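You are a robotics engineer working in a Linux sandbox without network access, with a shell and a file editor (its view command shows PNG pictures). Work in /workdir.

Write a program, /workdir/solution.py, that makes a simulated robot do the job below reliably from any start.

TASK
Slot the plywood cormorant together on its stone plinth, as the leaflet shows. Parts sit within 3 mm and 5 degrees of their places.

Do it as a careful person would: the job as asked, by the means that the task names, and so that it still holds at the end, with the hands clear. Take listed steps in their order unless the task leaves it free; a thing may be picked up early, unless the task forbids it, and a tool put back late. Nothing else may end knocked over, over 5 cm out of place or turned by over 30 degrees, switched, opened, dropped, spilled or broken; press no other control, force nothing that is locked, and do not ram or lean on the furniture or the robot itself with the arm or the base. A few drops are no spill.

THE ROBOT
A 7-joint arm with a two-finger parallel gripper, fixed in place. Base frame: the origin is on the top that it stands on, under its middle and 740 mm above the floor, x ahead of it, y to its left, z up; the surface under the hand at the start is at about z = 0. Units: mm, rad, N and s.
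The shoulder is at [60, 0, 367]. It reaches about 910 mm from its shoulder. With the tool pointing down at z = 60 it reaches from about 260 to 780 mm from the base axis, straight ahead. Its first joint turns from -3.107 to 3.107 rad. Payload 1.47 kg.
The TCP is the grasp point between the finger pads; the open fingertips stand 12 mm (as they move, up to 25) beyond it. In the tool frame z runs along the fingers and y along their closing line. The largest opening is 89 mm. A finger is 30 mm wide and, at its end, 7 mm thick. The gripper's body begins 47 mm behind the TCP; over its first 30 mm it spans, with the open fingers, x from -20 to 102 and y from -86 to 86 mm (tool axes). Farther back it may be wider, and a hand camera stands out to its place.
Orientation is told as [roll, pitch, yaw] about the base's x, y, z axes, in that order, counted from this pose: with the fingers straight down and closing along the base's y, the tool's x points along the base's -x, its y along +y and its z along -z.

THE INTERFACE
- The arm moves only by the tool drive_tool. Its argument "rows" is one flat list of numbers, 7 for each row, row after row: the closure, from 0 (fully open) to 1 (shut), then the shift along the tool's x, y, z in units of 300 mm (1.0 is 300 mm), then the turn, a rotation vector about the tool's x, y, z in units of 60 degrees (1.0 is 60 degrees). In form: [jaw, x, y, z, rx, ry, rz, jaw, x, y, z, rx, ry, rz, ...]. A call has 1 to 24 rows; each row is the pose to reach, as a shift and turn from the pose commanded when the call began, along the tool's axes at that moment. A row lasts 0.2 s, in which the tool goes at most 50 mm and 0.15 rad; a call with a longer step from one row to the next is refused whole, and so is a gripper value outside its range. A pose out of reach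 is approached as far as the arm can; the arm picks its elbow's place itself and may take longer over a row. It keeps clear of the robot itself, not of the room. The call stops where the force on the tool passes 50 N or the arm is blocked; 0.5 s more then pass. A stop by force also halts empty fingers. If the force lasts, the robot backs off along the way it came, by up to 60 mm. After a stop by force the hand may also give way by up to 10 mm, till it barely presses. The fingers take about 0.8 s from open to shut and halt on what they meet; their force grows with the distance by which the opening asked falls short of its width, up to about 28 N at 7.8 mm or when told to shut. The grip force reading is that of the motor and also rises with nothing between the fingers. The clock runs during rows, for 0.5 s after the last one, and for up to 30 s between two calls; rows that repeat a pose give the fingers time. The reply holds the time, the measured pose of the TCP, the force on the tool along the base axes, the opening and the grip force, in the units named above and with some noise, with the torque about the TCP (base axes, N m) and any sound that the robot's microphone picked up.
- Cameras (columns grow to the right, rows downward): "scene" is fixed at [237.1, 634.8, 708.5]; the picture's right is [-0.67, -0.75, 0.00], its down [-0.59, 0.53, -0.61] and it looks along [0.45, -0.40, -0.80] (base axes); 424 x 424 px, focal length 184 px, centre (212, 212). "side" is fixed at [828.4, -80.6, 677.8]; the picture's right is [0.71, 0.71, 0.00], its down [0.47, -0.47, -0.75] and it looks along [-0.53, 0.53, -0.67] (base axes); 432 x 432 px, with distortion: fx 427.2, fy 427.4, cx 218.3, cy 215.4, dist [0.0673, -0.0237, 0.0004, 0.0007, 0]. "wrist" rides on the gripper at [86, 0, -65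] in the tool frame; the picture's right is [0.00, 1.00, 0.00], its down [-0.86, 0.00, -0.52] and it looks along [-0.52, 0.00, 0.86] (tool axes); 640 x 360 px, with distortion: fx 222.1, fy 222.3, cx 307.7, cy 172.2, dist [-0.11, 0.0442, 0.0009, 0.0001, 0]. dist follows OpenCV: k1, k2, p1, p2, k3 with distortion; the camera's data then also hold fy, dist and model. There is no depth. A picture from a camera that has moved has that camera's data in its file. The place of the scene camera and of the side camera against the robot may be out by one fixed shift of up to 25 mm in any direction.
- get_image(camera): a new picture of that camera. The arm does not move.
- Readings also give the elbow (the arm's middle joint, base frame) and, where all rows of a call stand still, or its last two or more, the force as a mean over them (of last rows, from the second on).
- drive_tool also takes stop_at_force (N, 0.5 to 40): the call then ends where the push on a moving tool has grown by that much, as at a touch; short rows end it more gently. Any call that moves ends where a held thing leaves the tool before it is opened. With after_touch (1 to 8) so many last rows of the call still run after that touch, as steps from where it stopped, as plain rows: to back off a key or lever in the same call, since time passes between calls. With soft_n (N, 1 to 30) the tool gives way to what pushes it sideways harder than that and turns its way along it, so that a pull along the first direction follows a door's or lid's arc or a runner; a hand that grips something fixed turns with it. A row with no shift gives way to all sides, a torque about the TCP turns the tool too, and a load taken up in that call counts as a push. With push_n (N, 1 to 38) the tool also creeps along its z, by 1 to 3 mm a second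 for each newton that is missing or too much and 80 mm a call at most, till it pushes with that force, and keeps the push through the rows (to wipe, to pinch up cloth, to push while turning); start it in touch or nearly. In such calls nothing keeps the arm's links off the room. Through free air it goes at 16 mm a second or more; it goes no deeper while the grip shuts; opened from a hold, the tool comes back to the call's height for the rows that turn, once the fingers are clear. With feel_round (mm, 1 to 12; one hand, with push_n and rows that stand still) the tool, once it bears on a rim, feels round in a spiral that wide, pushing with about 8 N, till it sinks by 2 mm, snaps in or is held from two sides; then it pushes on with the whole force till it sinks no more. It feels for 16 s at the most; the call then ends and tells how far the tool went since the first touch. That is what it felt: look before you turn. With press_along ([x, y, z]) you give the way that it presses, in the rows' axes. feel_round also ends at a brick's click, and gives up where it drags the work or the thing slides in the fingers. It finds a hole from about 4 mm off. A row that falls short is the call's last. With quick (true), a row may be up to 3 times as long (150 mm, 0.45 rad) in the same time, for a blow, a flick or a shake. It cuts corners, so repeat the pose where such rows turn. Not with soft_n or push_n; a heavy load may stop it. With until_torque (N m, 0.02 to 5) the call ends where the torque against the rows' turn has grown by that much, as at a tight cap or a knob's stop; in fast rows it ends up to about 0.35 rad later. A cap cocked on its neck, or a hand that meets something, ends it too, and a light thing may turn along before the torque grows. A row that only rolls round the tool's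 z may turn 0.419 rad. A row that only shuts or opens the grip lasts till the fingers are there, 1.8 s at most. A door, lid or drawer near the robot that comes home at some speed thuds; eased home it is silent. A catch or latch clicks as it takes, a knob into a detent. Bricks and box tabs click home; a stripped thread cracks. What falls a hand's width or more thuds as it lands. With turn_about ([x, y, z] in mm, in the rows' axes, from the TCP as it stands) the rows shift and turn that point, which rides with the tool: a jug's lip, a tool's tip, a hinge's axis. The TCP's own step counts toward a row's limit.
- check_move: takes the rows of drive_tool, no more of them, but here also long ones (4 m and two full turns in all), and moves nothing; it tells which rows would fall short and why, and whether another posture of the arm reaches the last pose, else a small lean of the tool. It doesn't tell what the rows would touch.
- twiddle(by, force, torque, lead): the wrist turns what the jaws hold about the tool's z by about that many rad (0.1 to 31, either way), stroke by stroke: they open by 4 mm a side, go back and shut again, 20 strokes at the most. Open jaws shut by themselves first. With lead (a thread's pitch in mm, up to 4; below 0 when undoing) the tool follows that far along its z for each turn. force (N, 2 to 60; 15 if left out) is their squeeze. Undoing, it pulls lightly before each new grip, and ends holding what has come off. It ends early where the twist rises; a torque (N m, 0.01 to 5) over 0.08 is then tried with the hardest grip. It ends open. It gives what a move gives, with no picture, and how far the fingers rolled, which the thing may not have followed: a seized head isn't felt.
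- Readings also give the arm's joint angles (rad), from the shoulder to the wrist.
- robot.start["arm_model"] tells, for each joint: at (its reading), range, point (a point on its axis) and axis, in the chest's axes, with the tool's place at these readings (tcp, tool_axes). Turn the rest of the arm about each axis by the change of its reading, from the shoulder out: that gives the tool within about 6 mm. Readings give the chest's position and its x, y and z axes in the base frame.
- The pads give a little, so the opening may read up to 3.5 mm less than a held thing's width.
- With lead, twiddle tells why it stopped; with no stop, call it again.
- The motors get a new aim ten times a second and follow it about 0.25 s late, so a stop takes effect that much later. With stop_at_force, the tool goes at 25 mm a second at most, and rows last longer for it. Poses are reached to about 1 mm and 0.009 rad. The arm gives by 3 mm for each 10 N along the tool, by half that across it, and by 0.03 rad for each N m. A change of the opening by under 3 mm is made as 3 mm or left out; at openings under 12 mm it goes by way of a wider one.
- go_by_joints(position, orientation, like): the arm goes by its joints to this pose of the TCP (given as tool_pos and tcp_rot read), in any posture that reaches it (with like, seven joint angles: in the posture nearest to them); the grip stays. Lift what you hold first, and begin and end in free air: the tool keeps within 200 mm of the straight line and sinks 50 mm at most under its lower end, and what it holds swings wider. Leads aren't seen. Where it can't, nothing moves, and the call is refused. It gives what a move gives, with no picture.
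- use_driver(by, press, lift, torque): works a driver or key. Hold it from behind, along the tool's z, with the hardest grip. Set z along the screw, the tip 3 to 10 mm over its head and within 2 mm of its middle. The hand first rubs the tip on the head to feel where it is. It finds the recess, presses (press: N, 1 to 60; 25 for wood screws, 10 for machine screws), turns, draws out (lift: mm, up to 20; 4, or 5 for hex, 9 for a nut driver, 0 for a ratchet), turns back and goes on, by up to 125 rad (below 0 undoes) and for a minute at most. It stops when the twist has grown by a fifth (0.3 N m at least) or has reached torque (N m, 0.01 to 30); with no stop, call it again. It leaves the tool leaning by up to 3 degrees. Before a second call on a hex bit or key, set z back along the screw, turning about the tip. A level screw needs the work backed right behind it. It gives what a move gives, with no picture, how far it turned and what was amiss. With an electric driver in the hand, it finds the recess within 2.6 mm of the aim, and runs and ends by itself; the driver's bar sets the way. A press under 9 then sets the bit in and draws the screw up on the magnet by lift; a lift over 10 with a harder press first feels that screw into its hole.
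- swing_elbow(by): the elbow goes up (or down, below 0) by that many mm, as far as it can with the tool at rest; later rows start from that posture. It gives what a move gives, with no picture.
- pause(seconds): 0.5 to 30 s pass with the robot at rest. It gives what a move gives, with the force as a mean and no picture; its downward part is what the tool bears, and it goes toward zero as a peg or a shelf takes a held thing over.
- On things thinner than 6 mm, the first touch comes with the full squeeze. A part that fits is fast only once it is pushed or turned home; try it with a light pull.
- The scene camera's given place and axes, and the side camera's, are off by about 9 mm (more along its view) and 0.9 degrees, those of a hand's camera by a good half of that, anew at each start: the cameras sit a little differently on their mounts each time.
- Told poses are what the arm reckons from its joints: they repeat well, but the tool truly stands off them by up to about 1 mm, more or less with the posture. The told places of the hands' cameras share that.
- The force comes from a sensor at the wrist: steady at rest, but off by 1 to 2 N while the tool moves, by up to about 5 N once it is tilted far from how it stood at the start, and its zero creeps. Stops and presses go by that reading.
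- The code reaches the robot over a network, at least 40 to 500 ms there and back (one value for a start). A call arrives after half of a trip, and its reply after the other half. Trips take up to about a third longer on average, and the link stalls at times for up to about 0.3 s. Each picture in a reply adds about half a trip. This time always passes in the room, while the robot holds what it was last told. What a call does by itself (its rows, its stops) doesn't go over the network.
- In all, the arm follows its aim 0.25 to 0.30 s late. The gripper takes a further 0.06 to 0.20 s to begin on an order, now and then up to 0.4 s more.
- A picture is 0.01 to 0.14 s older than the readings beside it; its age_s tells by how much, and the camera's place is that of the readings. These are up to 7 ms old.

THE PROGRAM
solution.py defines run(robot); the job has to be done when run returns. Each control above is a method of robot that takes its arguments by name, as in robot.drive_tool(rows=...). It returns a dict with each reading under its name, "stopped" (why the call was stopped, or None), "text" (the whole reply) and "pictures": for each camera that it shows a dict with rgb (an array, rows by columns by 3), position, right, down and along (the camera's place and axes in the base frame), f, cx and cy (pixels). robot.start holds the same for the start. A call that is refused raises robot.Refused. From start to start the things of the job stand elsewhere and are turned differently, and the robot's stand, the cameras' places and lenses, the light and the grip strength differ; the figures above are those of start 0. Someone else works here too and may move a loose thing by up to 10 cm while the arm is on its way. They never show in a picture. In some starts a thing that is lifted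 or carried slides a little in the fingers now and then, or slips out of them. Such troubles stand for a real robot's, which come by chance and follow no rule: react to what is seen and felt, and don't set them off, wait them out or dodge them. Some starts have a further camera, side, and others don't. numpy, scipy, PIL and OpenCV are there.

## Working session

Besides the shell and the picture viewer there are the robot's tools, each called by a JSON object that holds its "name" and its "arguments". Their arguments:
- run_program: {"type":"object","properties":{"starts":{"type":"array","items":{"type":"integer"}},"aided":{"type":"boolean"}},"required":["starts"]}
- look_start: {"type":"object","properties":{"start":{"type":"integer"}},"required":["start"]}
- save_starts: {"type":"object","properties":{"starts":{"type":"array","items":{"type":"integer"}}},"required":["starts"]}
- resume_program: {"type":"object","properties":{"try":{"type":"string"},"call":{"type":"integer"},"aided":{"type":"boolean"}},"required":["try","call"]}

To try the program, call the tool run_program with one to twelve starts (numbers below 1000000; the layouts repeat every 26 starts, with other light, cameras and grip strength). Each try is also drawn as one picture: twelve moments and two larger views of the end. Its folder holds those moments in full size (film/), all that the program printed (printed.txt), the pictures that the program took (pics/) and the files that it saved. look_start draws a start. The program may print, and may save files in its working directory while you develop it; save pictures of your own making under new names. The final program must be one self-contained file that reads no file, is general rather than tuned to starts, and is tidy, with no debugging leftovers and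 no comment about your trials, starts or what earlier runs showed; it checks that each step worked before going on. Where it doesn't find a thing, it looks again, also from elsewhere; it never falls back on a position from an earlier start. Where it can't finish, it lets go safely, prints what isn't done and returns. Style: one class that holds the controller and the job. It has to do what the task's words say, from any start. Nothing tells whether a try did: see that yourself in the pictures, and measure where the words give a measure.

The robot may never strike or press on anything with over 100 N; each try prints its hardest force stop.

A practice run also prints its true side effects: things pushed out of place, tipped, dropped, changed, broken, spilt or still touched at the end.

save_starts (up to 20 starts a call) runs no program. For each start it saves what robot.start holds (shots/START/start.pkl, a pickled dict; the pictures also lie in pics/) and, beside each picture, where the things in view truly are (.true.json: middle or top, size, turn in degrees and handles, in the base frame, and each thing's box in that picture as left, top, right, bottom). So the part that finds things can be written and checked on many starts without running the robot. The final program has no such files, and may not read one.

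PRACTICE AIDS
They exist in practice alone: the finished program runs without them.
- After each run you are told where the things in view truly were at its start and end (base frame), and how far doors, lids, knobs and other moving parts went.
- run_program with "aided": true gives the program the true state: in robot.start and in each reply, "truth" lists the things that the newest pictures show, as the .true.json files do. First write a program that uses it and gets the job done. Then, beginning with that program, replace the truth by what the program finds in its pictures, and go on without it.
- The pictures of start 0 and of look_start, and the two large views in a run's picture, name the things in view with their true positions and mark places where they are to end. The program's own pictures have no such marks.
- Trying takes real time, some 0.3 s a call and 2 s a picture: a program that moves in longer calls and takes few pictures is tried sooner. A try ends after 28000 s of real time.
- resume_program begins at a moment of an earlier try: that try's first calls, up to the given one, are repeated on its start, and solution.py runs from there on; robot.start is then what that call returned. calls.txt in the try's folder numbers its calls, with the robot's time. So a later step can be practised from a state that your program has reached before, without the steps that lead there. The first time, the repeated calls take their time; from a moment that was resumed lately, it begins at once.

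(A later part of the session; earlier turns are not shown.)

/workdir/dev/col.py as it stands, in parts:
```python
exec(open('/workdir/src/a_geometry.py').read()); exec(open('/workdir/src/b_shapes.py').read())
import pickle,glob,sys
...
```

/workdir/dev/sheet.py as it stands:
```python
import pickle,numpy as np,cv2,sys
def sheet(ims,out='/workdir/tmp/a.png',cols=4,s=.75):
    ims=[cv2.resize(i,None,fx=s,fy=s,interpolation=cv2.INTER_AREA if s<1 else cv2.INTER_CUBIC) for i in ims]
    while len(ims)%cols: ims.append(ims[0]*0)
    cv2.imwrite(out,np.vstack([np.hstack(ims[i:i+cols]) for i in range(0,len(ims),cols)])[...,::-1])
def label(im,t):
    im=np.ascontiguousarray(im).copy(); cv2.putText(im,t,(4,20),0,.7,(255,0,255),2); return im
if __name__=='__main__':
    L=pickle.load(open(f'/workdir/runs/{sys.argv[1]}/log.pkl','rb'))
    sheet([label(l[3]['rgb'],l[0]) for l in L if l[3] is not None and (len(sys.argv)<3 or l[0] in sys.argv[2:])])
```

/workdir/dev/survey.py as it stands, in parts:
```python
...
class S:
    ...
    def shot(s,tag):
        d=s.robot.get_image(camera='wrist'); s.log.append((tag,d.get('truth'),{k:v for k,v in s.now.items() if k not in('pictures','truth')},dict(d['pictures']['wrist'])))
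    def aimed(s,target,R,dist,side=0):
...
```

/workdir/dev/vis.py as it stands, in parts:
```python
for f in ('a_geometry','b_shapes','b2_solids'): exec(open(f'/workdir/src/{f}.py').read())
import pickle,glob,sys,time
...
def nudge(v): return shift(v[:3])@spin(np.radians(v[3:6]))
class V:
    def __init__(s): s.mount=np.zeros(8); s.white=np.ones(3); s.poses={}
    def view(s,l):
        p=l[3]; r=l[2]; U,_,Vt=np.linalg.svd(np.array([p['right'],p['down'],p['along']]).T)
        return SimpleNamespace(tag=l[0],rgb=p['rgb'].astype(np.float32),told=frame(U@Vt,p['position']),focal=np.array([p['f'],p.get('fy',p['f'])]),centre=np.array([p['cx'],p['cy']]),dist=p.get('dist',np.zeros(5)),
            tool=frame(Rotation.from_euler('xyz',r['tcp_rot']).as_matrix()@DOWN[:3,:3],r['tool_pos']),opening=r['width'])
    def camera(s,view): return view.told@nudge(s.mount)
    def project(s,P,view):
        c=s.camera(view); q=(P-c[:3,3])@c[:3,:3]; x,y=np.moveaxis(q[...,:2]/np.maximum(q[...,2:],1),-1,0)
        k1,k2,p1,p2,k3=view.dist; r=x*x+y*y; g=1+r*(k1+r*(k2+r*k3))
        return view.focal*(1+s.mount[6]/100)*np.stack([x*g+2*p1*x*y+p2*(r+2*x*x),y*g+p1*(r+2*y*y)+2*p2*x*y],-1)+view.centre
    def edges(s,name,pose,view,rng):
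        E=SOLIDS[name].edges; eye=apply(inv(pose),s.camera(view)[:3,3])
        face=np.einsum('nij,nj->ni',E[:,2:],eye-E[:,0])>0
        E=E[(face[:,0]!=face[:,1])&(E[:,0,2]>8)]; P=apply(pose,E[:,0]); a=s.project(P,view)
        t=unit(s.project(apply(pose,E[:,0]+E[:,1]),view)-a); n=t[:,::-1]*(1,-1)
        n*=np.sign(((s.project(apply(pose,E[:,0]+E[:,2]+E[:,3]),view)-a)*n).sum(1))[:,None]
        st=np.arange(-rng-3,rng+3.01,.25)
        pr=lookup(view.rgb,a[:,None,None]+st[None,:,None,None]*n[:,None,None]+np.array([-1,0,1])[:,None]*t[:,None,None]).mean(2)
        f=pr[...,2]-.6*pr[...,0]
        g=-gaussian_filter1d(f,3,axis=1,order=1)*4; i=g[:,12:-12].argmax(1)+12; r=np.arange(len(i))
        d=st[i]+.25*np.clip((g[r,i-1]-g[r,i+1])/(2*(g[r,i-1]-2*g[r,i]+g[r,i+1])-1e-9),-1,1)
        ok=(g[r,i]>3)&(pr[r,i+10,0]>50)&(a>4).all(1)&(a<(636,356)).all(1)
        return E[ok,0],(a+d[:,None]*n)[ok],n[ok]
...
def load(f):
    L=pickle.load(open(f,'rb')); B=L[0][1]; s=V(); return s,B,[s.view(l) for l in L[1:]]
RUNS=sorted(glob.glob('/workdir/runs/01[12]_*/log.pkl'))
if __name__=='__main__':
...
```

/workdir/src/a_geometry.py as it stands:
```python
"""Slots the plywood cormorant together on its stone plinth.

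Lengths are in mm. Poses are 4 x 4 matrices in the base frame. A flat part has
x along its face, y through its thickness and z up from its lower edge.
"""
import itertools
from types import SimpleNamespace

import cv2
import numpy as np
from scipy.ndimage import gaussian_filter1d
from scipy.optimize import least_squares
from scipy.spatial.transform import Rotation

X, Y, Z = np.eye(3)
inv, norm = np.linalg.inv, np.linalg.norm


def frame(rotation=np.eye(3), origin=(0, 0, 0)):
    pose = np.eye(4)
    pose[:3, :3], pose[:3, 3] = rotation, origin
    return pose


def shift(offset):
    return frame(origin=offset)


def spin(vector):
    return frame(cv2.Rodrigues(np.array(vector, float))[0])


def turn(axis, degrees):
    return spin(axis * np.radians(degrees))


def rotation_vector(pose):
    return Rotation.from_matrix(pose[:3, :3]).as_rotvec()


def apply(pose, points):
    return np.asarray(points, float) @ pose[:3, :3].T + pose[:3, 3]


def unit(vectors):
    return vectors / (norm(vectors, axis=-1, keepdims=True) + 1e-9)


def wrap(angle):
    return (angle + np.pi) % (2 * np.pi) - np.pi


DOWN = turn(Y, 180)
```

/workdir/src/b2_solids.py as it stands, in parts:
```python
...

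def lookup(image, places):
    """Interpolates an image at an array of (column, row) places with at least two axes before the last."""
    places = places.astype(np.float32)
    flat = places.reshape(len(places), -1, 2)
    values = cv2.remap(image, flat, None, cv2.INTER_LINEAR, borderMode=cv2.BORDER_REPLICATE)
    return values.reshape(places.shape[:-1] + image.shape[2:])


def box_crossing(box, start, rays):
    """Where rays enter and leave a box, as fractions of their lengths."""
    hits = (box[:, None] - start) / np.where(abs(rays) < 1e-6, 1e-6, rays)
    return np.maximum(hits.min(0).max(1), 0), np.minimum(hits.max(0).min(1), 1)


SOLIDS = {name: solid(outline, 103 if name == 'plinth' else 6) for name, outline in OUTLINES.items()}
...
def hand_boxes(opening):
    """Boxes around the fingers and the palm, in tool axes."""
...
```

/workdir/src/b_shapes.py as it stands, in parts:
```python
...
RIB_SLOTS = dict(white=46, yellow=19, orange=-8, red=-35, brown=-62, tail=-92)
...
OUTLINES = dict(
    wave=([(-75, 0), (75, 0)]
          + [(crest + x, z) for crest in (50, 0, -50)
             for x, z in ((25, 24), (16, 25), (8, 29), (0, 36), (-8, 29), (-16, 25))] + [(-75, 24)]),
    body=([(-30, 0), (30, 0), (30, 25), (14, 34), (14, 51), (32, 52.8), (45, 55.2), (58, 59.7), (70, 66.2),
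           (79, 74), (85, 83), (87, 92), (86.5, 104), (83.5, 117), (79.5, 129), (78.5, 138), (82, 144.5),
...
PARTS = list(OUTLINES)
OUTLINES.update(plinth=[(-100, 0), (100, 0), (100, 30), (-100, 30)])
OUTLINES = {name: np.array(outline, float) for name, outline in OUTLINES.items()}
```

```bash
cd /workdir && cat > src/b3_paint.py <<'E'

# Ranges of hue (degrees), saturation and value under white light; a paint may have several.
ANY_HUE = (-100, 400)
TEAL = [((162, 202), (0.33, 2), (0.08, 2))]
PAINTS = dict(
    wave=[((208, 260), (0.3, 2), (0.08, 2))],
    body=[(ANY_HUE, (-1, 0.36), (-1, 0.33))],
    white=[(ANY_HUE, (-1, 0.08), (0.45, 2)), ((0, 38), (-1, 0.29), (0.38, 2))],
    yellow=[((37, 60), (0.63, 2), (0.25, 2))],
    orange=[((18, 32), (0.68, 2), (0.36, 2))],
    red=[((-20, 15), (0.5, 2), (0.15, 2))],
    brown=[((15, 27), (0.42, 0.8), (0.1, 0.58))],
    tail=[((85, 157), (0.22, 2), (0.1, 2))],
    wing1=TEAL,
    wing2=TEAL,
    plinth=[(ANY_HUE, (-1, 0.2), (0.35, 2))],
)
E
cat > src/d_vision.py <<'E'

    # ---- pictures ----

    def look(self):
        """Takes a picture with the hand's camera."""
        picture = self.robot.get_image(camera='wrist')['pictures']['wrist']
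        axes = Rotation.from_matrix(np.array([picture['right'], picture['down'], picture['along']]).T)
        lens = np.array([[picture['f'], 0, picture['cx']], [0, picture.get('fy', picture['f']), picture['cy']],
                         [0, 0, 1]])
        view = SimpleNamespace(rgb=picture['rgb'].astype(np.float32) / 255, lens=lens, paints={},
                               told=frame(axes.as_matrix(), picture['position']),
                               dist=np.array(picture.get('dist', np.zeros(5)), float))
        height, width = view.rgb.shape[:2]
        pixels = np.mgrid[1.5:height:4, 1.5:width:4][::-1].transpose(1, 2, 0)
        rays = np.insert(cv2.undistortPoints(pixels.reshape(-1, 1, 2), lens, view.dist)[:, 0], 2, 1, axis=1)
        eye = inv(self.tool()) @ self.camera(view)
        clear = np.ones(len(rays), bool)
        for box in hand_boxes(self.now['width']):
            enter, leave = box_crossing(box + [[-2], [2]], eye[:3, 3], 300 * rays @ eye[:3, :3].T)
            clear &= enter >= leave
        view.clear = cv2.resize(clear.reshape(pixels.shape[:2]).astype(np.float32), (width, height))
        view.clear[:3] = view.clear[-3:] = view.clear[:, :3] = view.clear[:, -3:] = 0
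        return view

    def camera(self, view):
        return view.told @ nudge(self.mount)

    def project(self, points, view):
        camera = self.camera(view)
        local = (points - camera[:3, 3]) @ camera[:3, :3]
        x, y = np.moveaxis(np.clip(local[..., :2] / np.maximum(local[..., 2:], 1), -3, 3), -1, 0)
        k1, k2, p1, p2, k3 = view.dist
        r = x * x + y * y
        gain = 1 + r * (k1 + r * (k2 + r * k3)) + 2 * (p1 * y + p2 * x)
        return np.stack([x * gain + p2 * r, y * gain + p1 * r], -1) * view.lens.diagonal()[:2] + view.lens[:2, 2]

    def paint(self, name, view):
        """How well each pixel matches a thing's colour, from 0 to 1."""
        if name not in view.paints:
            hsv = cv2.cvtColor(cv2.GaussianBlur(view.rgb, (0, 0), 0.6) / self.white, cv2.COLOR_RGB2HSV)
            hsv[..., 0] = (hsv[..., 0] + 40) % 360 - 40
            match = 0
            for ranges in PAINTS[name]:
                low, high = np.array(ranges, np.float32).T
                margin = np.minimum(hsv - low, high - hsv) / np.float32([4, 0.08, 0.08])
                match = np.maximum(match, np.clip(margin.min(2) + 0.5, 0, 1))
            view.paints[name] = match
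        return view.paints[name]

    def hidden(self, points, view, skip=()):
        """Which points lie behind the known things."""
        hidden = np.zeros(points.shape[:-1], bool)
        for name, pose in self.poses.items():
            if name in skip:
                continue
            shape, eye = SOLIDS[name], apply(inv(pose), self.camera(view)[:3, 3])
            rays = apply(inv(pose), points) - eye
            enter, leave = box_crossing(shape.box + [[-1], [1]], eye, rays - 2 * unit(rays))
            near = enter < leave
            if near.any():
                stops = eye + rays[near, None] * np.linspace(enter[near], leave[near], 6).T[..., None]
                hidden[near] |= (lookup(shape.depth, stops[..., ::2] - shape.origin) > -1.5).any(1)
        return hidden

    # ---- measuring a pose from a thing's silhouette ----

    def silhouette(self, name, pose, view):
        """The visible silhouette: its points on the thing, their pixels and the outward directions there."""
        edges = SOLIDS[name].edges
        facing = np.einsum('nij,nj->ni', edges[:, 2:], apply(inv(pose), self.camera(view)[:3, 3]) - edges[:, 0]) > 0
        edges = edges[facing[:, 0] != facing[:, 1]]
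        points = apply(pose, edges[:, 0])
        pixels, ahead, outside = (self.project(apply(pose, edges[:, 0] + step), view)
                                  for step in (0, edges[:, 1], edges[:, 2] + edges[:, 3]))
        normals = unit(ahead - pixels)[:, ::-1] * (1, -1)
        normals *= np.sign(((outside - pixels) * normals).sum(1))[:, None]
        seen = (lookup(view.clear, pixels[:, None])[:, 0] > 0.9) & ~self.hidden(points, view, [name])
        if pose[2, 2] > 0.9:
            seen &= points[:, 2] > self.board + RAIL_HEIGHT + 1
        return edges[seen, 0], pixels[seen], normals[seen]

    def edges(self, name, pose, view, reach):
        """Seeks the silhouette's edge up to reach pixels from where it is expected.

        Gives the points for which it was found, where, the outward directions, and how many were sought.
        """
        points, pixels, normals = self.silhouette(name, pose, view)
        if not len(points):
            return points, pixels, normals, 0
        steps = np.arange(-reach - 4, reach + 4.1, 0.25)
        lines = pixels[:, None] + steps[:, None] * normals[:, None]
        along = normals[:, None, ::-1] * (1, -1)
        match, colour = (sum(lookup(image, lines + side * along) for side in (-1, 0, 1)) / 3
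                         for image in (self.paint(name, view), view.rgb))
        rows = np.arange(len(points))
        drop = -12 * gaussian_filter1d(match, 5, axis=1, order=1)
        rough = (drop * np.exp(-0.3 * (steps / reach) ** 2))[:, 16:-16].argmax(1) + 16
        contrast = colour[rows, rough - 7] - colour[rows, rough + 7]
        slope = -gaussian_filter1d(np.einsum('nsc,nc->ns', colour, contrast), 3, axis=1, order=1)
        fine = np.where(abs(np.arange(len(steps)) - rough[:, None]) <= 6, slope, -1).argmax(1)
        before, peak, after = (slope[rows, fine + k] for k in (-1, 0, 1))
        offset = steps[fine] + 0.125 * np.clip((after - before) / (2 * peak - before - after + 1e-9), -1, 1)
        found = (drop[rows, rough] > 0.4) & (abs(fine - rough) < 6)
        return points[found], (pixels + offset[:, None] * normals)[found], normals[found], len(points)

    def fit(self, names, views, spread, reaches=(5, 2, 1.5), mount=0):
        """Moves the named things as one until their silhouettes match the pictures.

        spread is how far they may be off, in mm and degrees along and about the first one's axes; mount is
        the same for the camera on the hand. Gives the new poses and the share of the silhouettes that was found.
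        """
        start = {name: self.poses[name] for name in names}
        pivot, scale = start[names[0]], np.r_[spread, np.zeros(6) + mount]
        free, change = scale > 0, np.r_[np.zeros(6), self.mount]

        def moved():
            return {name: pivot @ nudge(change) @ inv(pivot) @ pose for name, pose in start.items()}

        def misses(values):
            change[free] = values
            self.mount, poses = change[6:], moved()
            return np.concatenate([((self.project(apply(poses[name], points), view) - pixels) * normals).sum(1)
                                   for name, view, points, pixels, normals, _ in found])

        for reach in reaches:
            poses, tolerance = moved(), 0.2 * reach + 0.1
            found = [(name, view, *self.edges(name, poses[name], view, reach)) for name in names for view in views]
            best = least_squares(lambda values: np.r_[soften(misses(values) / tolerance), values / scale[free]],
                                 change[free], x_scale=scale[free], max_nfev=15).x
            matched = (abs(misses(best)) < 1).sum()
        return moved(), matched / max(20, sum(sought for *_, sought in found))

    # ---- searching ----

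    def likeness(self, name, points, views):
        """How well points match a thing's colour in all the pictures that show them."""
        total = count = 0
        for view in views:
            pixels = self.project(points, view)
            clear = lookup(view.clear, pixels)
            total, count = total + clear * lookup(self.paint(name, view), pixels), count + clear
        return (total / np.maximum(count, 2)) ** 2

    def search(self, name, views, centre, radius, standing):
        """Gives the likeliest poses of a part around a place, either standing on the board or lying anyhow."""
        shape = SOLIDS[name]
        rim = shape.edges[shape.edges[:, 3, 1] > 0.9]
        probes = [shape.inner[lookup(shape.depth, (shape.inner[:, ::2] - shape.origin)[:, None])[:, 0] > 1.5],
                  rim[:, 0] * (1, 0, 1) - 2 * rim[:, 2], rim[:, 0] * (1, 0, 1) + 4 * rim[:, 2]]
        probes = [self.random.choice(points[points[:, 2] > standing * (RAIL_HEIGHT + 3) - 5], 40) for points in probes]
        row, column = np.unravel_index(shape.depth.argmax(), shape.depth.shape)
        anchor = np.insert(shape.origin + (column, row), 1, 0)
        weights = np.repeat([0.5, 0.5, -1], 40) / 40

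        heights = [self.board + anchor[2]] if standing else np.arange(3, 80, 6)
        span = np.arange(-radius, radius, 4)
        grid = np.stack(np.meshgrid(centre[0] + span, centre[1] + span, heights, indexing='ij'), -1)
        votes = self.likeness(name, grid, views)
        for other, pose in self.poses.items():
            if other != name and (PAINTS[other] is PAINTS[name] or other == 'plinth'):
                local = apply(inv(pose), grid)
                votes[((local > SOLIDS[other].box[0] - 8) & (local < SOLIDS[other].box[1] + 8)).all(-1)] = 0
        blobs, count = label(votes > max(0.2, 0.5 * votes.max()))
        sizes = np.bincount(blobs.ravel(), votes.ravel())[1:]

        results = []
        for blob in np.argsort(-sizes)[:6] + 1:
            places = self.random.choice(grid[blobs == blob], 600 if standing else 3000)
            turns = Rotation.from_rotvec(np.outer(self.random.uniform(0, 2 * np.pi, len(places)), Z))
            if not standing:
                lying = np.c_[self.random.choice([-1, 1], len(places)) * np.pi / 2, np.zeros((len(places), 2))]
                leaning = self.random.normal(size=places.shape) * self.random.choice([0, 0.3, 1], (len(places), 1))
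                turns = Rotation.from_rotvec(leaning) * turns * Rotation.from_rotvec(lying)
            for step in (8, 6, 4, 3, 2, 1.5, 1, 0.7, 0):
                points = np.einsum('nij,pj->npi', turns.as_matrix(), np.vstack(probes) - anchor) + places[:, None]
                scores = self.likeness(name, points, views) @ weights - 0.02 * np.maximum(-3 - points[..., 2].min(1), 0)
                parents = np.repeat(np.argsort(-scores)[:20], 15)
                noise = self.random.normal(size=(len(parents), 6)) * step * ((1, 1, 0, 0, 0, 1) if standing else 1)
                noise[::15] = 0
                places = places[parents] + noise[:, :3]
                turns = Rotation.from_rotvec(noise[:, 3:] / norm(shape.box[1] - shape.box[0]) * 3) * turns[parents]
            results.append((scores.max(), frame(turns[0].as_matrix(), places[0]) @ shift(-anchor)))
        return sorted(results, key=lambda result: -result[0])

    def spot_plinth(self, view):
        """Gives the plinth's rough pose from one picture, or None."""
        span = np.arange(-600, 600, 3.0)
        camera = self.camera(view)
        top = np.stack(np.meshgrid(camera[0, 3] + span, camera[1, 3] + span, [self.board + 30.0]), -1)[:, :, 0]
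        plan = lookup(view.rgb[..., 2], self.project(top, view))
        around = np.stack(np.meshgrid(*[np.arange(-43, 44) * 3.0] * 2, [0.0]), -1)[:, :, 0]
        best = (0.6, None)
        for yaw in range(0, 360, 5):
            x, y, _ = np.moveaxis(apply(turn(Z, -yaw), around), -1, 0)
            face = (abs(x) < 100) & (abs(y) < 51.5)
            for middle, length in ((BODY_SEAT[1], 60), (WAVE_SEAT[1], 150)):
                face &= (abs(x) > length / 2) | (abs(y - middle) > 3.5)
            window = ((abs(x) < 115) & (abs(y) < 66)).astype(np.float32)
            scores = cv2.matchTemplate(plan, cv2.GaussianBlur(face.astype(np.float32), (0, 0), 1),
                                       cv2.TM_CCOEFF_NORMED, mask=window)
            scores = np.where(abs(scores) < 1, scores, 0)
            row, column = np.unravel_index(scores.argmax(), scores.shape)
            if scores[row, column] > best[0]:
                best = scores[row, column], shift(top[row + 43, column + 43] - 30 * Z) @ turn(Z, yaw)
        return best[1]

    def balance_white(self, view):
        """Takes the colour of the light from the plinth's top."""
        top = apply(self.poses['plinth'], np.mgrid[-80:81:8, -40:41:8, 30:31].T[0])
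        colours = lookup(view.rgb, self.project(top, view)).reshape(-1, 3)
        self.white = np.median(colours / (colours[:, 1:2] + 1e-3), axis=0)
        view.paints.clear()
E
python - <<'E'
s=open('/workdir/src/a_geometry.py').read()
s=s.replace("def rotation_vector(pose):",'''def nudge(change):
    """A small move, given in mm along and degrees about x, y and z."""
    return shift(change[:3]) @ spin(np.radians(change[3:6]))


def rotation_vector(pose):''').replace("def wrap(angle):",'''def soften(misses):
    """Shrinks large misses so that outliers barely count in a least-squares fit."""
    return np.sign(misses) * np.sqrt(np.log1p(misses ** 2))


def wrap(angle):''').replace("import gaussian_filter1d","import gaussian_filter1d, label")
open('/workdir/src/a_geometry.py','w').write(s)
s=open('/workdir/src/b_shapes.py').read()
s=s.replace("OUTLINES = {name: np.array(outline, float) for name, outline in OUTLINES.items()}\n","WAVE_SEAT, BODY_SEAT = (0, -35.5, 20), (0, 6.5, 12)\nBOARD_THICKNESS, RAIL_HEIGHT = 12, 11\n")
open('/workdir/src/b_shapes.py','w').write(s)
E
cat > dev/off.py <<'E'
import pickle,glob,sys,time
src=''.join(open(f'/workdir/src/{f}.py').read() for f in ('a_geometry','b_shapes','b2_solids','b3_paint'))+'\n\nclass V:\n'+open('/workdir/src/d_vision.py').read()
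exec(compile(src,'/tmp/off_src.py','exec')); open('/tmp/off_src.py','w').write(src)
from sheet import sheet,label as caption
np.set_printoptions(precision=2,suppress=True,linewidth=200)
RACK=dict(wave=(240,-110),body=(90,115),white=(-300,-110),yellow=(-195,40),orange=(-300,-35),red=(-195,-35),brown=(-195,-110),tail=(-300,40),wing1=(242,40),wing2=(232,-35))
class O(V):
    def __init__(s): s.mount=np.zeros(6); s.white=np.ones(3,np.float32); s.poses={}; s.board=12; s.random=np.random.default_rng(0)
    def tool(s): return frame(Rotation.from_euler('xyz',s.now['tcp_rot']).as_matrix()@DOWN[:3,:3],s.now['tool_pos'])
    def view(s,l):
        s.now=l[2]; s.robot=SimpleNamespace(get_image=lambda camera:dict(pictures=dict(wrist=l[3]))); v=s.look(); v.tag=l[0]; v.truth=l[1]; return v
    def draw(s,v,names,k=2,reach=1.5):
        im=cv2.resize((v.rgb**.8*255*(.6+.4*v.clear[...,None])).astype(np.uint8),None,fx=k,fy=k,interpolation=cv2.INTER_CUBIC)
        for n in names:
            for P,c in ((s.silhouette(n,s.poses[n],v)[1],(255,0,255)),(s.edges(n,s.poses[n],v,reach)[1],(0,255,0))):
                for p in P: cv2.circle(im,tuple(np.round(((p+.5)*k-.5)*16).astype(int)),12,c,-1,cv2.LINE_AA,4)
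        return caption(im,v.tag)
def six(T): return np.r_[T[:3,3],np.degrees(rotation_vector(T))]
RUNS=sorted(glob.glob('/workdir/runs/01[12]_*/log.pkl'))
E
cat > dev/t3.py <<'E'
from off import *
cal={}
for f in RUNS:
    L=pickle.load(open(f,'rb')); B=L[0][1]; s=O(); t0=time.time(); views=[s.view(l) for l in L[1:]]; t1=time.time()
    P=s.spot_plinth(views[0]); t2=time.time(); T=B@shift([0,-36.5,0])
    if P is None: print(f,'none'); continue
    s.poses['plinth']=P; s.balance_white(views[0]); c=[v for v in views if v.tag[:3] in('cal','kit','ove')]
    p,sup=s.fit(['plinth'],c,[10,10,3,0,0,5],(10,6,3,1.5),[6,6,6,1,1,1]); s.poses.update(p); t3=time.time()
    print(f[14:26],six(inv(T)@P).round(),s.white,six(inv(T)@p['plinth']),s.mount,round(sup,2),'t %.1f %.1f %.1f'%(t1-t0,t2-t1,t3-t2))
    cal[f]=(s.mount,s.white,p['plinth'])
pickle.dump(cal,open('cal.pkl','wb'))
E
cd dev && python t3.py
```

```text
011_start3/l [-6.  0.  0.  0.  0. -0.] [1.02 1.   0.99] [-0.71  1.22  0.28  0.    0.   -0.07] [ 0.19  0.97  0.8  -0.19 -0.02 -0.6 ] 0.95 t 0.3 1.1 0.6
011_start8/l [5. 3. 0. 0. 0. 0.] [1.15 1.   0.87] [-0.32  0.68 -0.56  0.    0.   -0.2 ] [ 0.95 -1.84  1.13 -0.27  0.02  0.57] 0.96 t 0.3 1.1 0.5
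012_start0/l [-2. -2.  0.  0.  0.  0.] [1.07 1.   0.91] [-0.1  -0.41 -0.9   0.    0.   -0.2 ] [-5.34 -1.35  3.27 -0.09  0.09  0.28] 0.95 t 0.3 1.3 0.7
012_start11/ [ 2. -4.  0.  0.  0. -0.] [1.09 1.   0.88] [ 0.38 -0.45 -1.31  0.    0.    0.  ] [-0.51 -2.98  5.48 -0.35  0.18  0.44] 0.93 t 0.3 1.3 0.7
012_start15/ [-6. -5.  0.  0.  0.  0.] [0.97 1.   0.97] [-0.26 -0.6  -0.97  0.    0.    0.01] [-1.41  3.22  5.96 -0.57  0.01 -0.43] 0.96 t 0.2 1.2 0.5
012_start17/ [-4. -6.  0.  0.  0. -0.] [1.02 1.   0.97] [-1.53  0.53 -0.54  0.    0.   -0.18] [-1.25  6.52  7.36 -0.13  0.09  0.42] 0.96 t 0.2 1.1 0.5
012_start21/ [4. 5. 0. 0. 0. 0.] [1.04 1.   0.93] [ 1.4   0.   -0.51  0.    0.   -0.03] [ 3.26 -4.17  6.8   0.17 -0.29  0.04] 0.96 t 0.2 1.1 0.6
012_start5/l [5. 0. 0. 0. 0. 0.] [1.05 1.   0.93] [-1.94 -1.14 -0.82  0.    0.   -0.15] [ 2.39  0.16  3.8  -0.29  0.32  0.37] 0.96 t 0.3 1.2 0.5
012_start6/l [ 1. -3.  0.  0.  0.  0.] [1.01 1.   0.96] [-0.61  1.38 -1.24  0.    0.   -0.09] [-2.53  2.33  3.12 -0.14  0.05 -0.17] 0.96 t 0.2 1.1 0.5
012_start9/l [0. 0. 0. 0. 0. 0.] [1.04 1.   0.88] [ 0.13 -1.82 -0.65  0.    0.    0.04] [ 2.62  2.37 -3.81  0.33 -0.02 -0.02] 0.96 t 0.2 1.1 0.5
```

```bash
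cd /workdir && cat > dev/t4.py <<'E'
from off import *
cal=pickle.load(open('cal.pkl','rb'))
for f in RUNS:
    L=pickle.load(open(f,'rb')); s=O(); s.mount,s.white,P=cal[f]; s.board=P[2,3]; s.poses['plinth']=P; B=P@shift([0,36.5,0])
    views=[s.view(l) for l in L[1:]]; c=[v for v in views if v.tag[:3] in('cal','kit','ove')]; t0=time.time(); out=[]
    for n in PARTS:
        r=s.search(n,c,P[:3,3],480,True)
        if not r: out.append(n+' none'); continue
        s.poses[n]=r[0][1]; p,sup=s.fit([n],c,[5,5,0,0,0,5]); s.poses.update(p)
        e=min((six(inv(B@shift([*RACK[k],0])@turn(Z,a))@p[n]) for k in RACK if k[:4]==n[:4] for a in (0,180) if a==0 or n in RIB_SLOTS),key=norm)
        out.append('%s %.2f/%.2f %.2f [%.1f %.1f %.1f]'%(n[:3],r[0][0],r[1][0] if len(r)>1 else 0,sup,*e[[0,1,5]]))
    print(f[18:26],'%.0fs'%(time.time()-t0),' | '.join(out))
E
cd dev && python t4.py
```

```text
start3/l 13s wav 0.64/0.15 0.72 [0.5 -0.0 -0.1] | bod 0.62/0.24 0.55 [0.3 0.0 0.1] | whi 0.46/0.41 0.49 [-0.7 0.2 0.2] | yel 0.51/0.23 0.52 [0.2 -0.2 0.4] | ora 0.50/0.50 0.52 [0.2 0.2 0.0] | red 0.43/0.00 0.51 [-0.2 0.2 0.4] | bro 0.52/0.17 0.59 [-0.3 0.5 -1.1] | tai 0.76/0.00 0.77 [0.3 -0.6 -1.5] | win 0.60/0.48 0.39 [0.2 0.1 -0.5] | win 0.62/0.62 0.17 [1.2 -1.6 -2.1]
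start8/l 10s wav 0.60/0.18 0.89 [0.6 0.0 -179.9] | bod 0.73/0.35 0.59 [0.3 0.1 0.1] | whi 0.43/0.39 0.22 [100.3 -210.6 5.6] | yel 0.52/0.00 0.56 [-0.1 -0.3 0.3] | ora 0.32/0.00 0.59 [-0.4 0.5 0.5] | red 0.33/0.00 0.58 [-0.2 0.1 -0.2] | bro 0.47/0.44 0.68 [0.1 -0.3 0.6] | tai 0.64/0.00 0.66 [-0.1 0.5 -0.4] | win 0.64/0.52 0.57 [0.5 0.2 0.1] | win 0.67/0.52 0.44 [0.7 0.3 -0.1]
start0/l 12s wav 0.58/0.22 0.78 [0.9 0.3 -179.9] | bod 0.64/0.13 0.55 [0.4 0.2 0.1] | whi 0.50/0.40 0.25 [492.2 406.7 -0.3] | yel 0.54/0.00 0.61 [0.0 -0.2 0.1] | ora 0.43/0.00 0.55 [-0.3 0.5 0.0] | red 0.44/0.00 0.57 [-0.2 0.3 -0.1] | bro 0.38/0.25 0.64 [-0.2 -0.3 0.6] | tai 0.58/0.00 0.66 [-0.3 -0.4 -0.4] | win 0.71/0.65 0.53 [0.4 0.5 0.2] | win 0.63/0.58 0.39 [1.1 1.2 0.8]
start11/ 11s wav 0.72/0.17 0.88 [0.6 0.0 -0.1] | bod 0.58/0.27 0.56 [0.5 0.1 -0.1] | whi 0.44/0.34 0.15 [-157.4 -345.9 -55.0] | yel 0.49/0.10 0.58 [0.2 -0.1 -0.1] | ora 0.55/0.00 0.56 [0.1 -0.2 -0.0] | red 0.36/0.00 0.60 [0.1 0.0 -0.1] | bro 0.49/0.00 0.70 [0.0 0.3 0.1] | tai 0.76/0.00 0.77 [-0.3 -0.1 -0.4] | win 0.71/0.69 0.58 [1.2 0.1 -0.2] | win 0.73/0.73 0.58 [1.4 -0.1 -0.7]
start15/ 12s wav 0.61/0.57 0.84 [0.9 -0.2 179.9] | bod 0.73/0.28 0.63 [0.0 0.3 -0.0] | whi 0.55/0.43 0.36 [-370.0 498.5 -17.7] | yel 0.61/0.00 0.58 [0.1 -0.3 -0.6] | ora 0.44/0.00 0.55 [-0.5 0.1 -0.2] | red 0.36/0.00 0.61 [0.7 -0.3 -0.4] | bro 0.44/0.39 0.67 [-0.4 -0.1 0.1] | tai 0.73/0.00 0.84 [0.2 0.1 -0.5] | win 0.69/0.69 0.61 [1.2 0.1 -0.2] | win 0.72/0.68 0.60 [1.4 0.1 -0.2]
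start17/ 9s wav 0.72/0.00 0.88 [0.7 0.1 0.1] | bod 0.61/0.32 0.59 [0.1 0.0 0.0] | whi 0.40/0.34 0.27 [-792.3 291.4 -1.1] | yel 0.57/0.00 0.58 [0.1 -0.5 0.3] | ora 0.37/0.36 0.53 [-0.0 0.8 0.3] | red 0.55/0.00 0.63 [-0.0 0.4 0.1] | bro 0.44/0.13 0.64 [-0.3 -0.7 0.4] | tai 0.71/0.00 0.81 [-0.5 -0.4 -0.3] | win 0.62/0.59 0.57 [1.1 0.2 -0.0] | win 0.66/0.66 0.57 [1.7 1.6 1.4]
start21/ 11s wav 0.56/0.11 0.76 [0.8 -0.2 180.0] | bod 0.68/0.27 0.58 [-0.3 0.1 -0.0] | whi 0.41/0.39 0.18 [-723.2 323.6 57.1] | yel 0.55/0.10 0.56 [-0.3 -0.4 0.1] | ora 0.41/0.00 0.49 [0.3 0.5 -0.0] | red 0.51/0.00 0.54 [-0.2 -0.2 -0.4] | bro 0.46/0.19 0.66 [0.1 0.3 0.8] | tai 0.70/0.00 0.74 [0.1 0.5 -0.1] | win 0.64/0.60 0.55 [0.6 0.1 0.1] | win 0.73/0.66 0.40 [1.2 2.5 2.7]
start5/l 10s wav 0.71/0.12 0.88 [0.4 0.1 -180.0] | bod 0.73/0.28 0.61 [0.1 0.1 -0.0] | whi 0.40/0.40 0.13 [311.0 356.2 -17.7] | yel 0.60/0.19 0.62 [-0.3 0.2 -0.0] | ora 0.46/0.00 0.58 [-0.2 0.2 0.1] | red 0.32/0.00 0.56 [0.1 -0.1 -0.2] | bro 0.52/0.19 0.67 [-0.2 -0.2 0.9] | tai 0.53/0.00 0.78 [0.0 0.2 -0.2] | win 0.65/0.52 0.59 [0.4 0.2 -0.0] | win 0.62/0.53 0.54 [0.9 1.5 1.3]
start6/l 11s wav 0.57/0.25 0.79 [0.6 0.0 0.1] | bod 0.62/0.25 0.62 [0.1 0.0 -0.0] | whi 0.54/0.29 0.23 [332.3 419.4 22.9] | yel 0.56/0.00 0.59 [-0.1 0.6 0.2] | ora 0.37/0.33 0.50 [0.1 -0.6 -0.1] | red 0.35/0.00 0.56 [-0.0 -0.3 -0.7] | bro 0.35/0.22 0.63 [0.1 -0.1 0.7] | tai 0.61/0.00 0.72 [-0.4 -0.4 -0.3] | win 0.65/0.59 0.59 [0.3 0.2 0.2] | win 0.70/0.65 0.67 [0.6 0.6 0.1]
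start9/l 11s wav 0.61/0.55 0.79 [1.0 0.7 -179.9] | bod 0.70/0.24 0.59 [-0.2 0.0 -0.0] | whi 0.36/0.34 0.12 [-332.3 -349.0 0.5] | yel 0.55/0.00 0.61 [-0.2 -0.2 0.1] | ora 0.43/0.00 0.58 [-0.1 0.4 0.1] | red 0.41/0.00 0.50 [0.1 0.0 0.1] | bro 0.33/0.23 0.56 [0.2 0.0 1.1] | tai 0.53/0.00 0.72 [0.1 -0.2 -0.5] | win 0.54/0.54 0.54 [0.3 0.5 0.1] | win 0.30/0.30 0.39 [0.7 0.9 0.1]
```

```bash
cd /workdir && python - <<'E'
s=open('src/d_vision.py').read()
a=s.index("    def hidden(self"); b=s.index("    # ---- measuring a pose")
s=s[:a]+'''    def covered(self, name, points, view, poses):
        """Which points lie behind a known thing, or in front of one that has the same colour as the named."""
        covered = np.zeros(len(points), bool)
        for other, pose in poses.items():
            shape, eye = SOLIDS[other], apply(inv(pose), self.camera(view)[:3, 3])
            alike = PAINTS[other] is PAINTS[name] or (name, other) == ('white', 'plinth')
            rays = (apply(inv(pose), points) - eye) * (3 if alike else 0.99)
            enter, leave = box_crossing(shape.box, eye, rays)
            near = enter < leave
            if near.any():
                stops = eye + rays[near, None] * np.linspace(enter[near], leave[near], 10).T[..., None]
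                covered[near] |= (lookup(shape.depth, stops[..., ::2] - shape.origin) > 0).any(1)
        return covered

'''+s[b:]
a=s.index("    def silhouette(self"); b=s.index("    def edges(self")
s=s[:a]+'''    def silhouette(self, name, poses, view):
        """The visible silhouette: its points on the thing, their pixels and the outward directions there."""
        pose, edges = poses[name], SOLIDS[name].edges
        sights = apply(inv(pose), self.camera(view)[:3, 3]) - edges[:, 0]
        facing = np.einsum('nij,nj->ni', edges[:, 2:], sights) > 0
        outward = unit(np.cross(sights, edges[:, 1])) * norm(sights, axis=1)[:, None] / view.lens[0, 0]
        outward *= np.sign((outward * (edges[:, 2] + edges[:, 3])).sum(1))[:, None]
        points, ahead, beside = (apply(pose, edges[:, 0] + step) for step in (0, edges[:, 1], 2.5 * outward))
        pixels = self.project(points, view)
        normals = unit(self.project(ahead, view) - pixels)[:, ::-1] * (1, -1)
        normals *= np.sign(((self.project(beside, view) - pixels) * normals).sum(1))[:, None]
        seen = (facing[:, 0] != facing[:, 1]) & (lookup(view.clear, pixels[:, None])[:, 0] > 0.9)
        if pose[2, 2] > 0.9:
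            seen &= points[:, 2] > self.ground + RAIL_HEIGHT + 1
        seen[seen] = ~self.covered(name, beside[seen], view, poses)
        return edges[seen, 0], pixels[seen], normals[seen]

'''+s[b:]
s=s.replace("def edges(self, name, pose, view, reach)","def edges(self, name, poses, view, reach)").replace("self.silhouette(name, pose, view)","self.silhouette(name, poses, view)")
s=s.replace("poses, tolerance = moved(), 0.2","poses, tolerance = {**self.poses, **moved()}, 0.2").replace("self.edges(name, poses[name], view, reach)","self.edges(name, poses, view, reach)")
s=s.replace("self.board + ","self.ground + ")
s=s.replace('''    def search(self, name, views, centre, radius, standing):
        """Gives the likeliest poses of a part around a place, either standing on the board or lying anyhow."""''','''    def search(self, name, views, area, standing):
        """Gives the likeliest poses of a part over a grid of places, standing on the board or lying anyhow."""''')
s=s.replace('''        span = np.arange(-radius, radius, 4)
        grid = np.stack(np.meshgrid(centre[0] + span, centre[1] + span, heights, indexing='ij'), -1)
''','''        grid = np.array([area * (1, 1, 0) + height * Z for height in heights])
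''')
s=s.replace('''    def spot_plinth(self, view):''','''    def spot_board(self, views):
        """Gives the pose of the board's top and half of its length and width."""
        area = plan_grid(self.poses['plinth'], 520, 320, 4)
        brown = (self.likeness('board', area, views) > 0.3).astype(np.uint8)
        blobs, _ = label(cv2.morphologyEx(brown, cv2.MORPH_OPEN, np.ones((4, 4))))
        largest = np.bincount(blobs.ravel(), blobs.ravel() > 0).argmax()
        centre, (length, width), yaw = cv2.minAreaRect(area[blobs == largest][:, :2].astype(np.float32))
        pose = shift((*centre, self.ground)) @ turn(Z, yaw + 90 * (width > length))
        return pose, np.array([max(length, width), min(length, width)]) / 2

    def spot_plinth(self, view):''')
s=s.replace('''        span = np.arange(-600, 600, 3.0)
        camera = self.camera(view)
        top = np.stack(np.meshgrid(camera[0, 3] + span, camera[1, 3] + span, [self.ground + 30.0]), -1)[:, :, 0]
''','''        top = plan_grid(shift((*self.camera(view)[:2, 3], self.ground + 30)), 600, 600, 3)
''').replace('''        around = np.stack(np.meshgrid(*[np.arange(-43, 44) * 3.0] * 2, [0.0]), -1)[:, :, 0]
''','').replace("apply(turn(Z, -yaw), around)","plan_grid(turn(Z, -yaw), 129, 129, 3)").replace("apply(self.poses['plinth'], np.mgrid[-80:81:8, -40:41:8, 30:31].T[0])","plan_grid(self.poses['plinth'] @ shift(30 * Z), 80, 40, 8)")
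open('src/d_vision.py','w').write(s)
s=open('src/b2_solids.py').read()
s=s.replace("def lookup(",'''def plan_grid(pose, half_length, half_width, step):
    """A rectangular grid of points in a pose's x-y plane."""
    x, y = np.meshgrid(np.arange(-half_length, half_length + 1, step), np.arange(-half_width, half_width + 1, step))
    return apply(pose, np.stack([x, y, 0 * x], -1))


def lookup(''').replace('''    flat = places.reshape(len(places), -1, 2)
''','''    flat = places.reshape(-1, places.shape[-2], 2)
''')
open('src/b2_solids.py','w').write(s)
s=open('src/b3_paint.py').read()
s=s.replace("\n)\n","\n    board=[((24, 38), (0.3, 0.6), (0.25, 2))],\n)\n")
open('src/b3_paint.py','w').write(s)
s=open('dev/off.py').read()
s=s.replace("s.board=12","s.ground=12").replace("s.poses[n],v","s.poses,v")
open('dev/off.py','w').write(s)
s=open('dev/t4.py').read()
s=s.replace("s.board=P","s.ground=P").replace("    for n in PARTS:","    bd,half=s.spot_board(c); out.append(str(six(inv(B)@bd)[[0,1,5]].round())+str(half.round())); area=plan_grid(bd,*half,4)\n    for n in PARTS:").replace("P[:3,3],480,True","area,True")
open('dev/t4.py','w').write(s)
E
cd dev && python t4.py
```

```text
start3/l 7s [ 4. 13.  0.][368. 158.] | wav 0.68/0.00 0.73 [0.4 -0.0 179.9] | bod 0.59/0.12 0.67 [0.3 0.0 0.1] | whi 0.44/0.13 0.53 [0.8 -0.2 0.3] | yel 0.56/0.00 0.66 [0.1 -0.2 0.3] | ora 0.37/0.35 0.63 [0.4 0.2 0.0] | red 0.51/0.00 0.64 [-0.1 -0.3 0.5] | bro 0.58/0.00 0.63 [-0.4 0.5 -1.0] | tai 0.75/0.00 0.82 [0.3 -0.6 -1.4] | win 0.64/0.51 0.49 [0.2 0.1 -0.6] | win 0.57/0.57 0.49 [0.2 0.1 -0.6]
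start8/l 10s [-58.  68.  -0.][430. 216.] | wav 0.60/0.18 0.92 [0.6 0.0 -179.9] | bod 0.73/0.35 0.73 [0.3 0.1 0.1] | whi 0.49/0.35 0.73 [0.6 -0.4 -0.4] | yel 0.52/0.00 0.73 [0.0 -0.3 0.3] | ora 0.32/0.00 0.70 [-0.4 0.4 0.5] | red 0.33/0.00 0.71 [0.2 -0.1 -0.2] | bro 0.47/0.00 0.71 [0.1 -0.3 0.6] | tai 0.68/0.00 0.71 [0.1 -0.5 -0.4] | win 0.74/0.57 0.70 [0.4 0.2 0.1] | win 0.69/0.54 0.70 [0.4 0.2 0.1]
start0/l 8s [-60.  69.  -0.][432. 214.] | wav 0.58/0.23 0.80 [0.9 0.3 -179.9] | bod 0.64/0.07 0.66 [0.4 0.2 0.1] | whi 0.51/0.44 0.77 [0.0 -0.6 0.1] | yel 0.52/0.00 0.77 [-0.0 0.3 0.2] | ora 0.37/0.00 0.63 [0.3 -0.5 0.0] | red 0.41/0.00 0.72 [-0.1 0.3 -0.1] | bro 0.50/0.00 0.66 [0.3 0.3 0.6] | tai 0.57/0.00 0.72 [0.3 0.4 -0.4] | win 0.71/0.67 0.65 [0.3 0.5 0.2] | win 0.64/0.59 0.65 [0.3 0.5 0.1]
start11/ 8s [  4.  34. 180.][368. 178.] | wav 0.73/0.00 0.89 [0.6 0.0 180.0] | bod 0.50/0.34 0.63 [0.5 0.1 -0.1] | whi 0.45/0.27 0.75 [0.4 -0.2 0.2] | yel 0.64/0.00 0.73 [0.2 -0.1 -0.1] | ora 0.44/0.00 0.69 [-0.2 0.2 0.0] | red 0.49/0.00 0.78 [-0.1 -0.0 -0.1] | bro 0.50/0.00 0.74 [0.0 0.3 0.1] | tai 0.72/0.00 0.82 [-0.3 -0.1 -0.4] | win 0.71/0.70 0.65 [1.1 0.1 -0.0] | win 0.75/0.70 0.72 [1.2 0.1 -0.2]
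start15/ 9s [42. 21.  0.][406. 166.] | wav 0.62/0.00 0.86 [0.8 -0.2 179.9] | bod 0.75/0.25 0.74 [0.0 0.3 -0.0] | whi 0.44/0.32 0.75 [-0.2 0.0 0.0] | yel 0.58/0.00 0.73 [-0.1 0.3 -0.5] | ora 0.41/0.41 0.65 [-0.4 0.1 -0.2] | red 0.41/0.00 0.74 [-0.6 0.3 -0.4] | bro 0.56/0.00 0.70 [0.4 0.1 0.1] | tai 0.66/0.00 0.89 [-0.2 -0.1 -0.5] | win 0.67/0.66 0.76 [1.2 0.1 -0.2] | win 0.69/0.69 0.76 [1.2 0.1 -0.2]
start17/ 8s [ 4. 15.  0.][368. 160.] | wav 0.76/0.00 0.90 [0.6 0.1 -179.9] | bod 0.61/0.00 0.70 [0.1 0.0 0.0] | whi 0.42/0.00 0.54 [-0.2 0.9 1.0] | yel 0.56/0.00 0.72 [0.1 -0.5 0.3] | ora 0.45/0.45 0.66 [-0.0 -0.8 0.3] | red 0.41/0.00 0.81 [0.0 0.4 0.1] | bro 0.54/0.00 0.69 [0.3 0.7 0.4] | tai 0.66/0.00 0.86 [0.5 0.3 -0.3] | win 0.64/0.63 0.64 [1.0 0.2 0.0] | win 0.58/0.58 0.70 [1.1 0.2 -0.0]
start21/ 10s [-56.  67.  -0.][428. 216.] | wav 0.56/0.11 0.77 [0.8 -0.2 180.0] | bod 0.68/0.21 0.73 [-0.3 0.0 -0.0] | whi 0.53/0.39 0.76 [-0.1 0.3 -0.2] | yel 0.55/0.10 0.74 [-0.2 -0.4 0.0] | ora 0.42/0.00 0.59 [-0.3 -0.5 -0.1] | red 0.52/0.00 0.68 [0.3 0.2 -0.4] | bro 0.47/0.00 0.69 [-0.1 -0.3 0.9] | tai 0.63/0.00 0.79 [-0.1 -0.5 -0.1] | win 0.62/0.57 0.67 [0.6 0.1 0.1] | win 0.71/0.63 0.67 [0.6 0.1 0.1]
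start5/l 8s [ 2. 19.  0.][370. 164.] | wav 0.71/0.00 0.90 [0.4 0.1 -180.0] | bod 0.65/0.19 0.75 [0.1 0.0 -0.0] | whi 0.50/0.22 0.81 [-0.5 0.1 0.0] | yel 0.52/0.00 0.78 [-0.3 0.1 -0.0] | ora 0.46/0.00 0.70 [0.2 -0.2 0.1] | red 0.44/0.00 0.69 [0.1 -0.1 -0.2] | bro 0.53/0.00 0.70 [0.2 0.2 1.0] | tai 0.58/0.00 0.83 [0.0 0.2 -0.2] | win 0.64/0.52 0.73 [0.4 0.2 -0.0] | win 0.68/0.68 0.73 [0.4 0.2 -0.0]
start6/l 7s [ 2.  5. -0.][370. 150.] | wav 0.58/0.00 0.82 [0.6 0.0 0.1] | bod 0.60/0.00 0.73 [0.2 0.0 -0.0] | whi 0.61/0.16 0.80 [-0.6 0.6 -0.2] | yel 0.53/0.00 0.73 [-0.2 0.6 0.2] | ora 0.30/0.00 0.60 [0.1 -0.6 -0.1] | red 0.32/0.00 0.70 [0.0 0.3 -0.7] | bro 0.40/0.00 0.66 [-0.1 0.1 0.7] | tai 0.65/0.00 0.78 [-0.4 -0.4 -0.3] | win 0.66/0.57 0.74 [0.2 0.2 0.2] | win 0.70/0.65 0.74 [0.2 0.2 0.2]
start9/l 10s [ 4. 20.  0.][368. 164.] | wav 0.61/0.57 0.81 [1.0 0.7 -180.0] | bod 0.70/0.00 0.73 [-0.2 0.0 -0.0] | whi 0.35/0.28 0.53 [0.6 -0.3 0.7] | yel 0.48/0.00 0.77 [0.0 0.2 0.1] | ora 0.39/0.00 0.66 [0.2 -0.4 0.2] | red 0.34/0.34 0.63 [-0.2 -0.0 0.1] | bro 0.35/0.00 0.58 [-0.2 -0.1 1.1] | tai 0.66/0.00 0.76 [0.0 -0.2 -0.5] | win 0.56/0.56 0.68 [0.3 0.5 0.1] | win 0.54/0.54 0.68 [0.3 0.5 0.1]
```

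```bash
cd /workdir && cat > dev/t5.py <<'E'
from off import *
cal=pickle.load(open('cal.pkl','rb')); ims=[]
for f in RUNS[:6]:
    L=pickle.load(open(f,'rb')); s=O(); s.mount,s.white,P=cal[f]; s.ground=P[2,3]; s.poses['plinth']=P
    c=[s.view(l) for l in L[1:] if l[0][:3] in('cal','kit','ove')]
    area=plan_grid(P,520,320,2); ims.append(np.repeat((255*s.likeness('board',area,c)).astype(np.uint8)[...,None],3,2))
sheet(ims,cols=3,s=1)
E
cd dev && python t5.py
```

```text
(no output)
```

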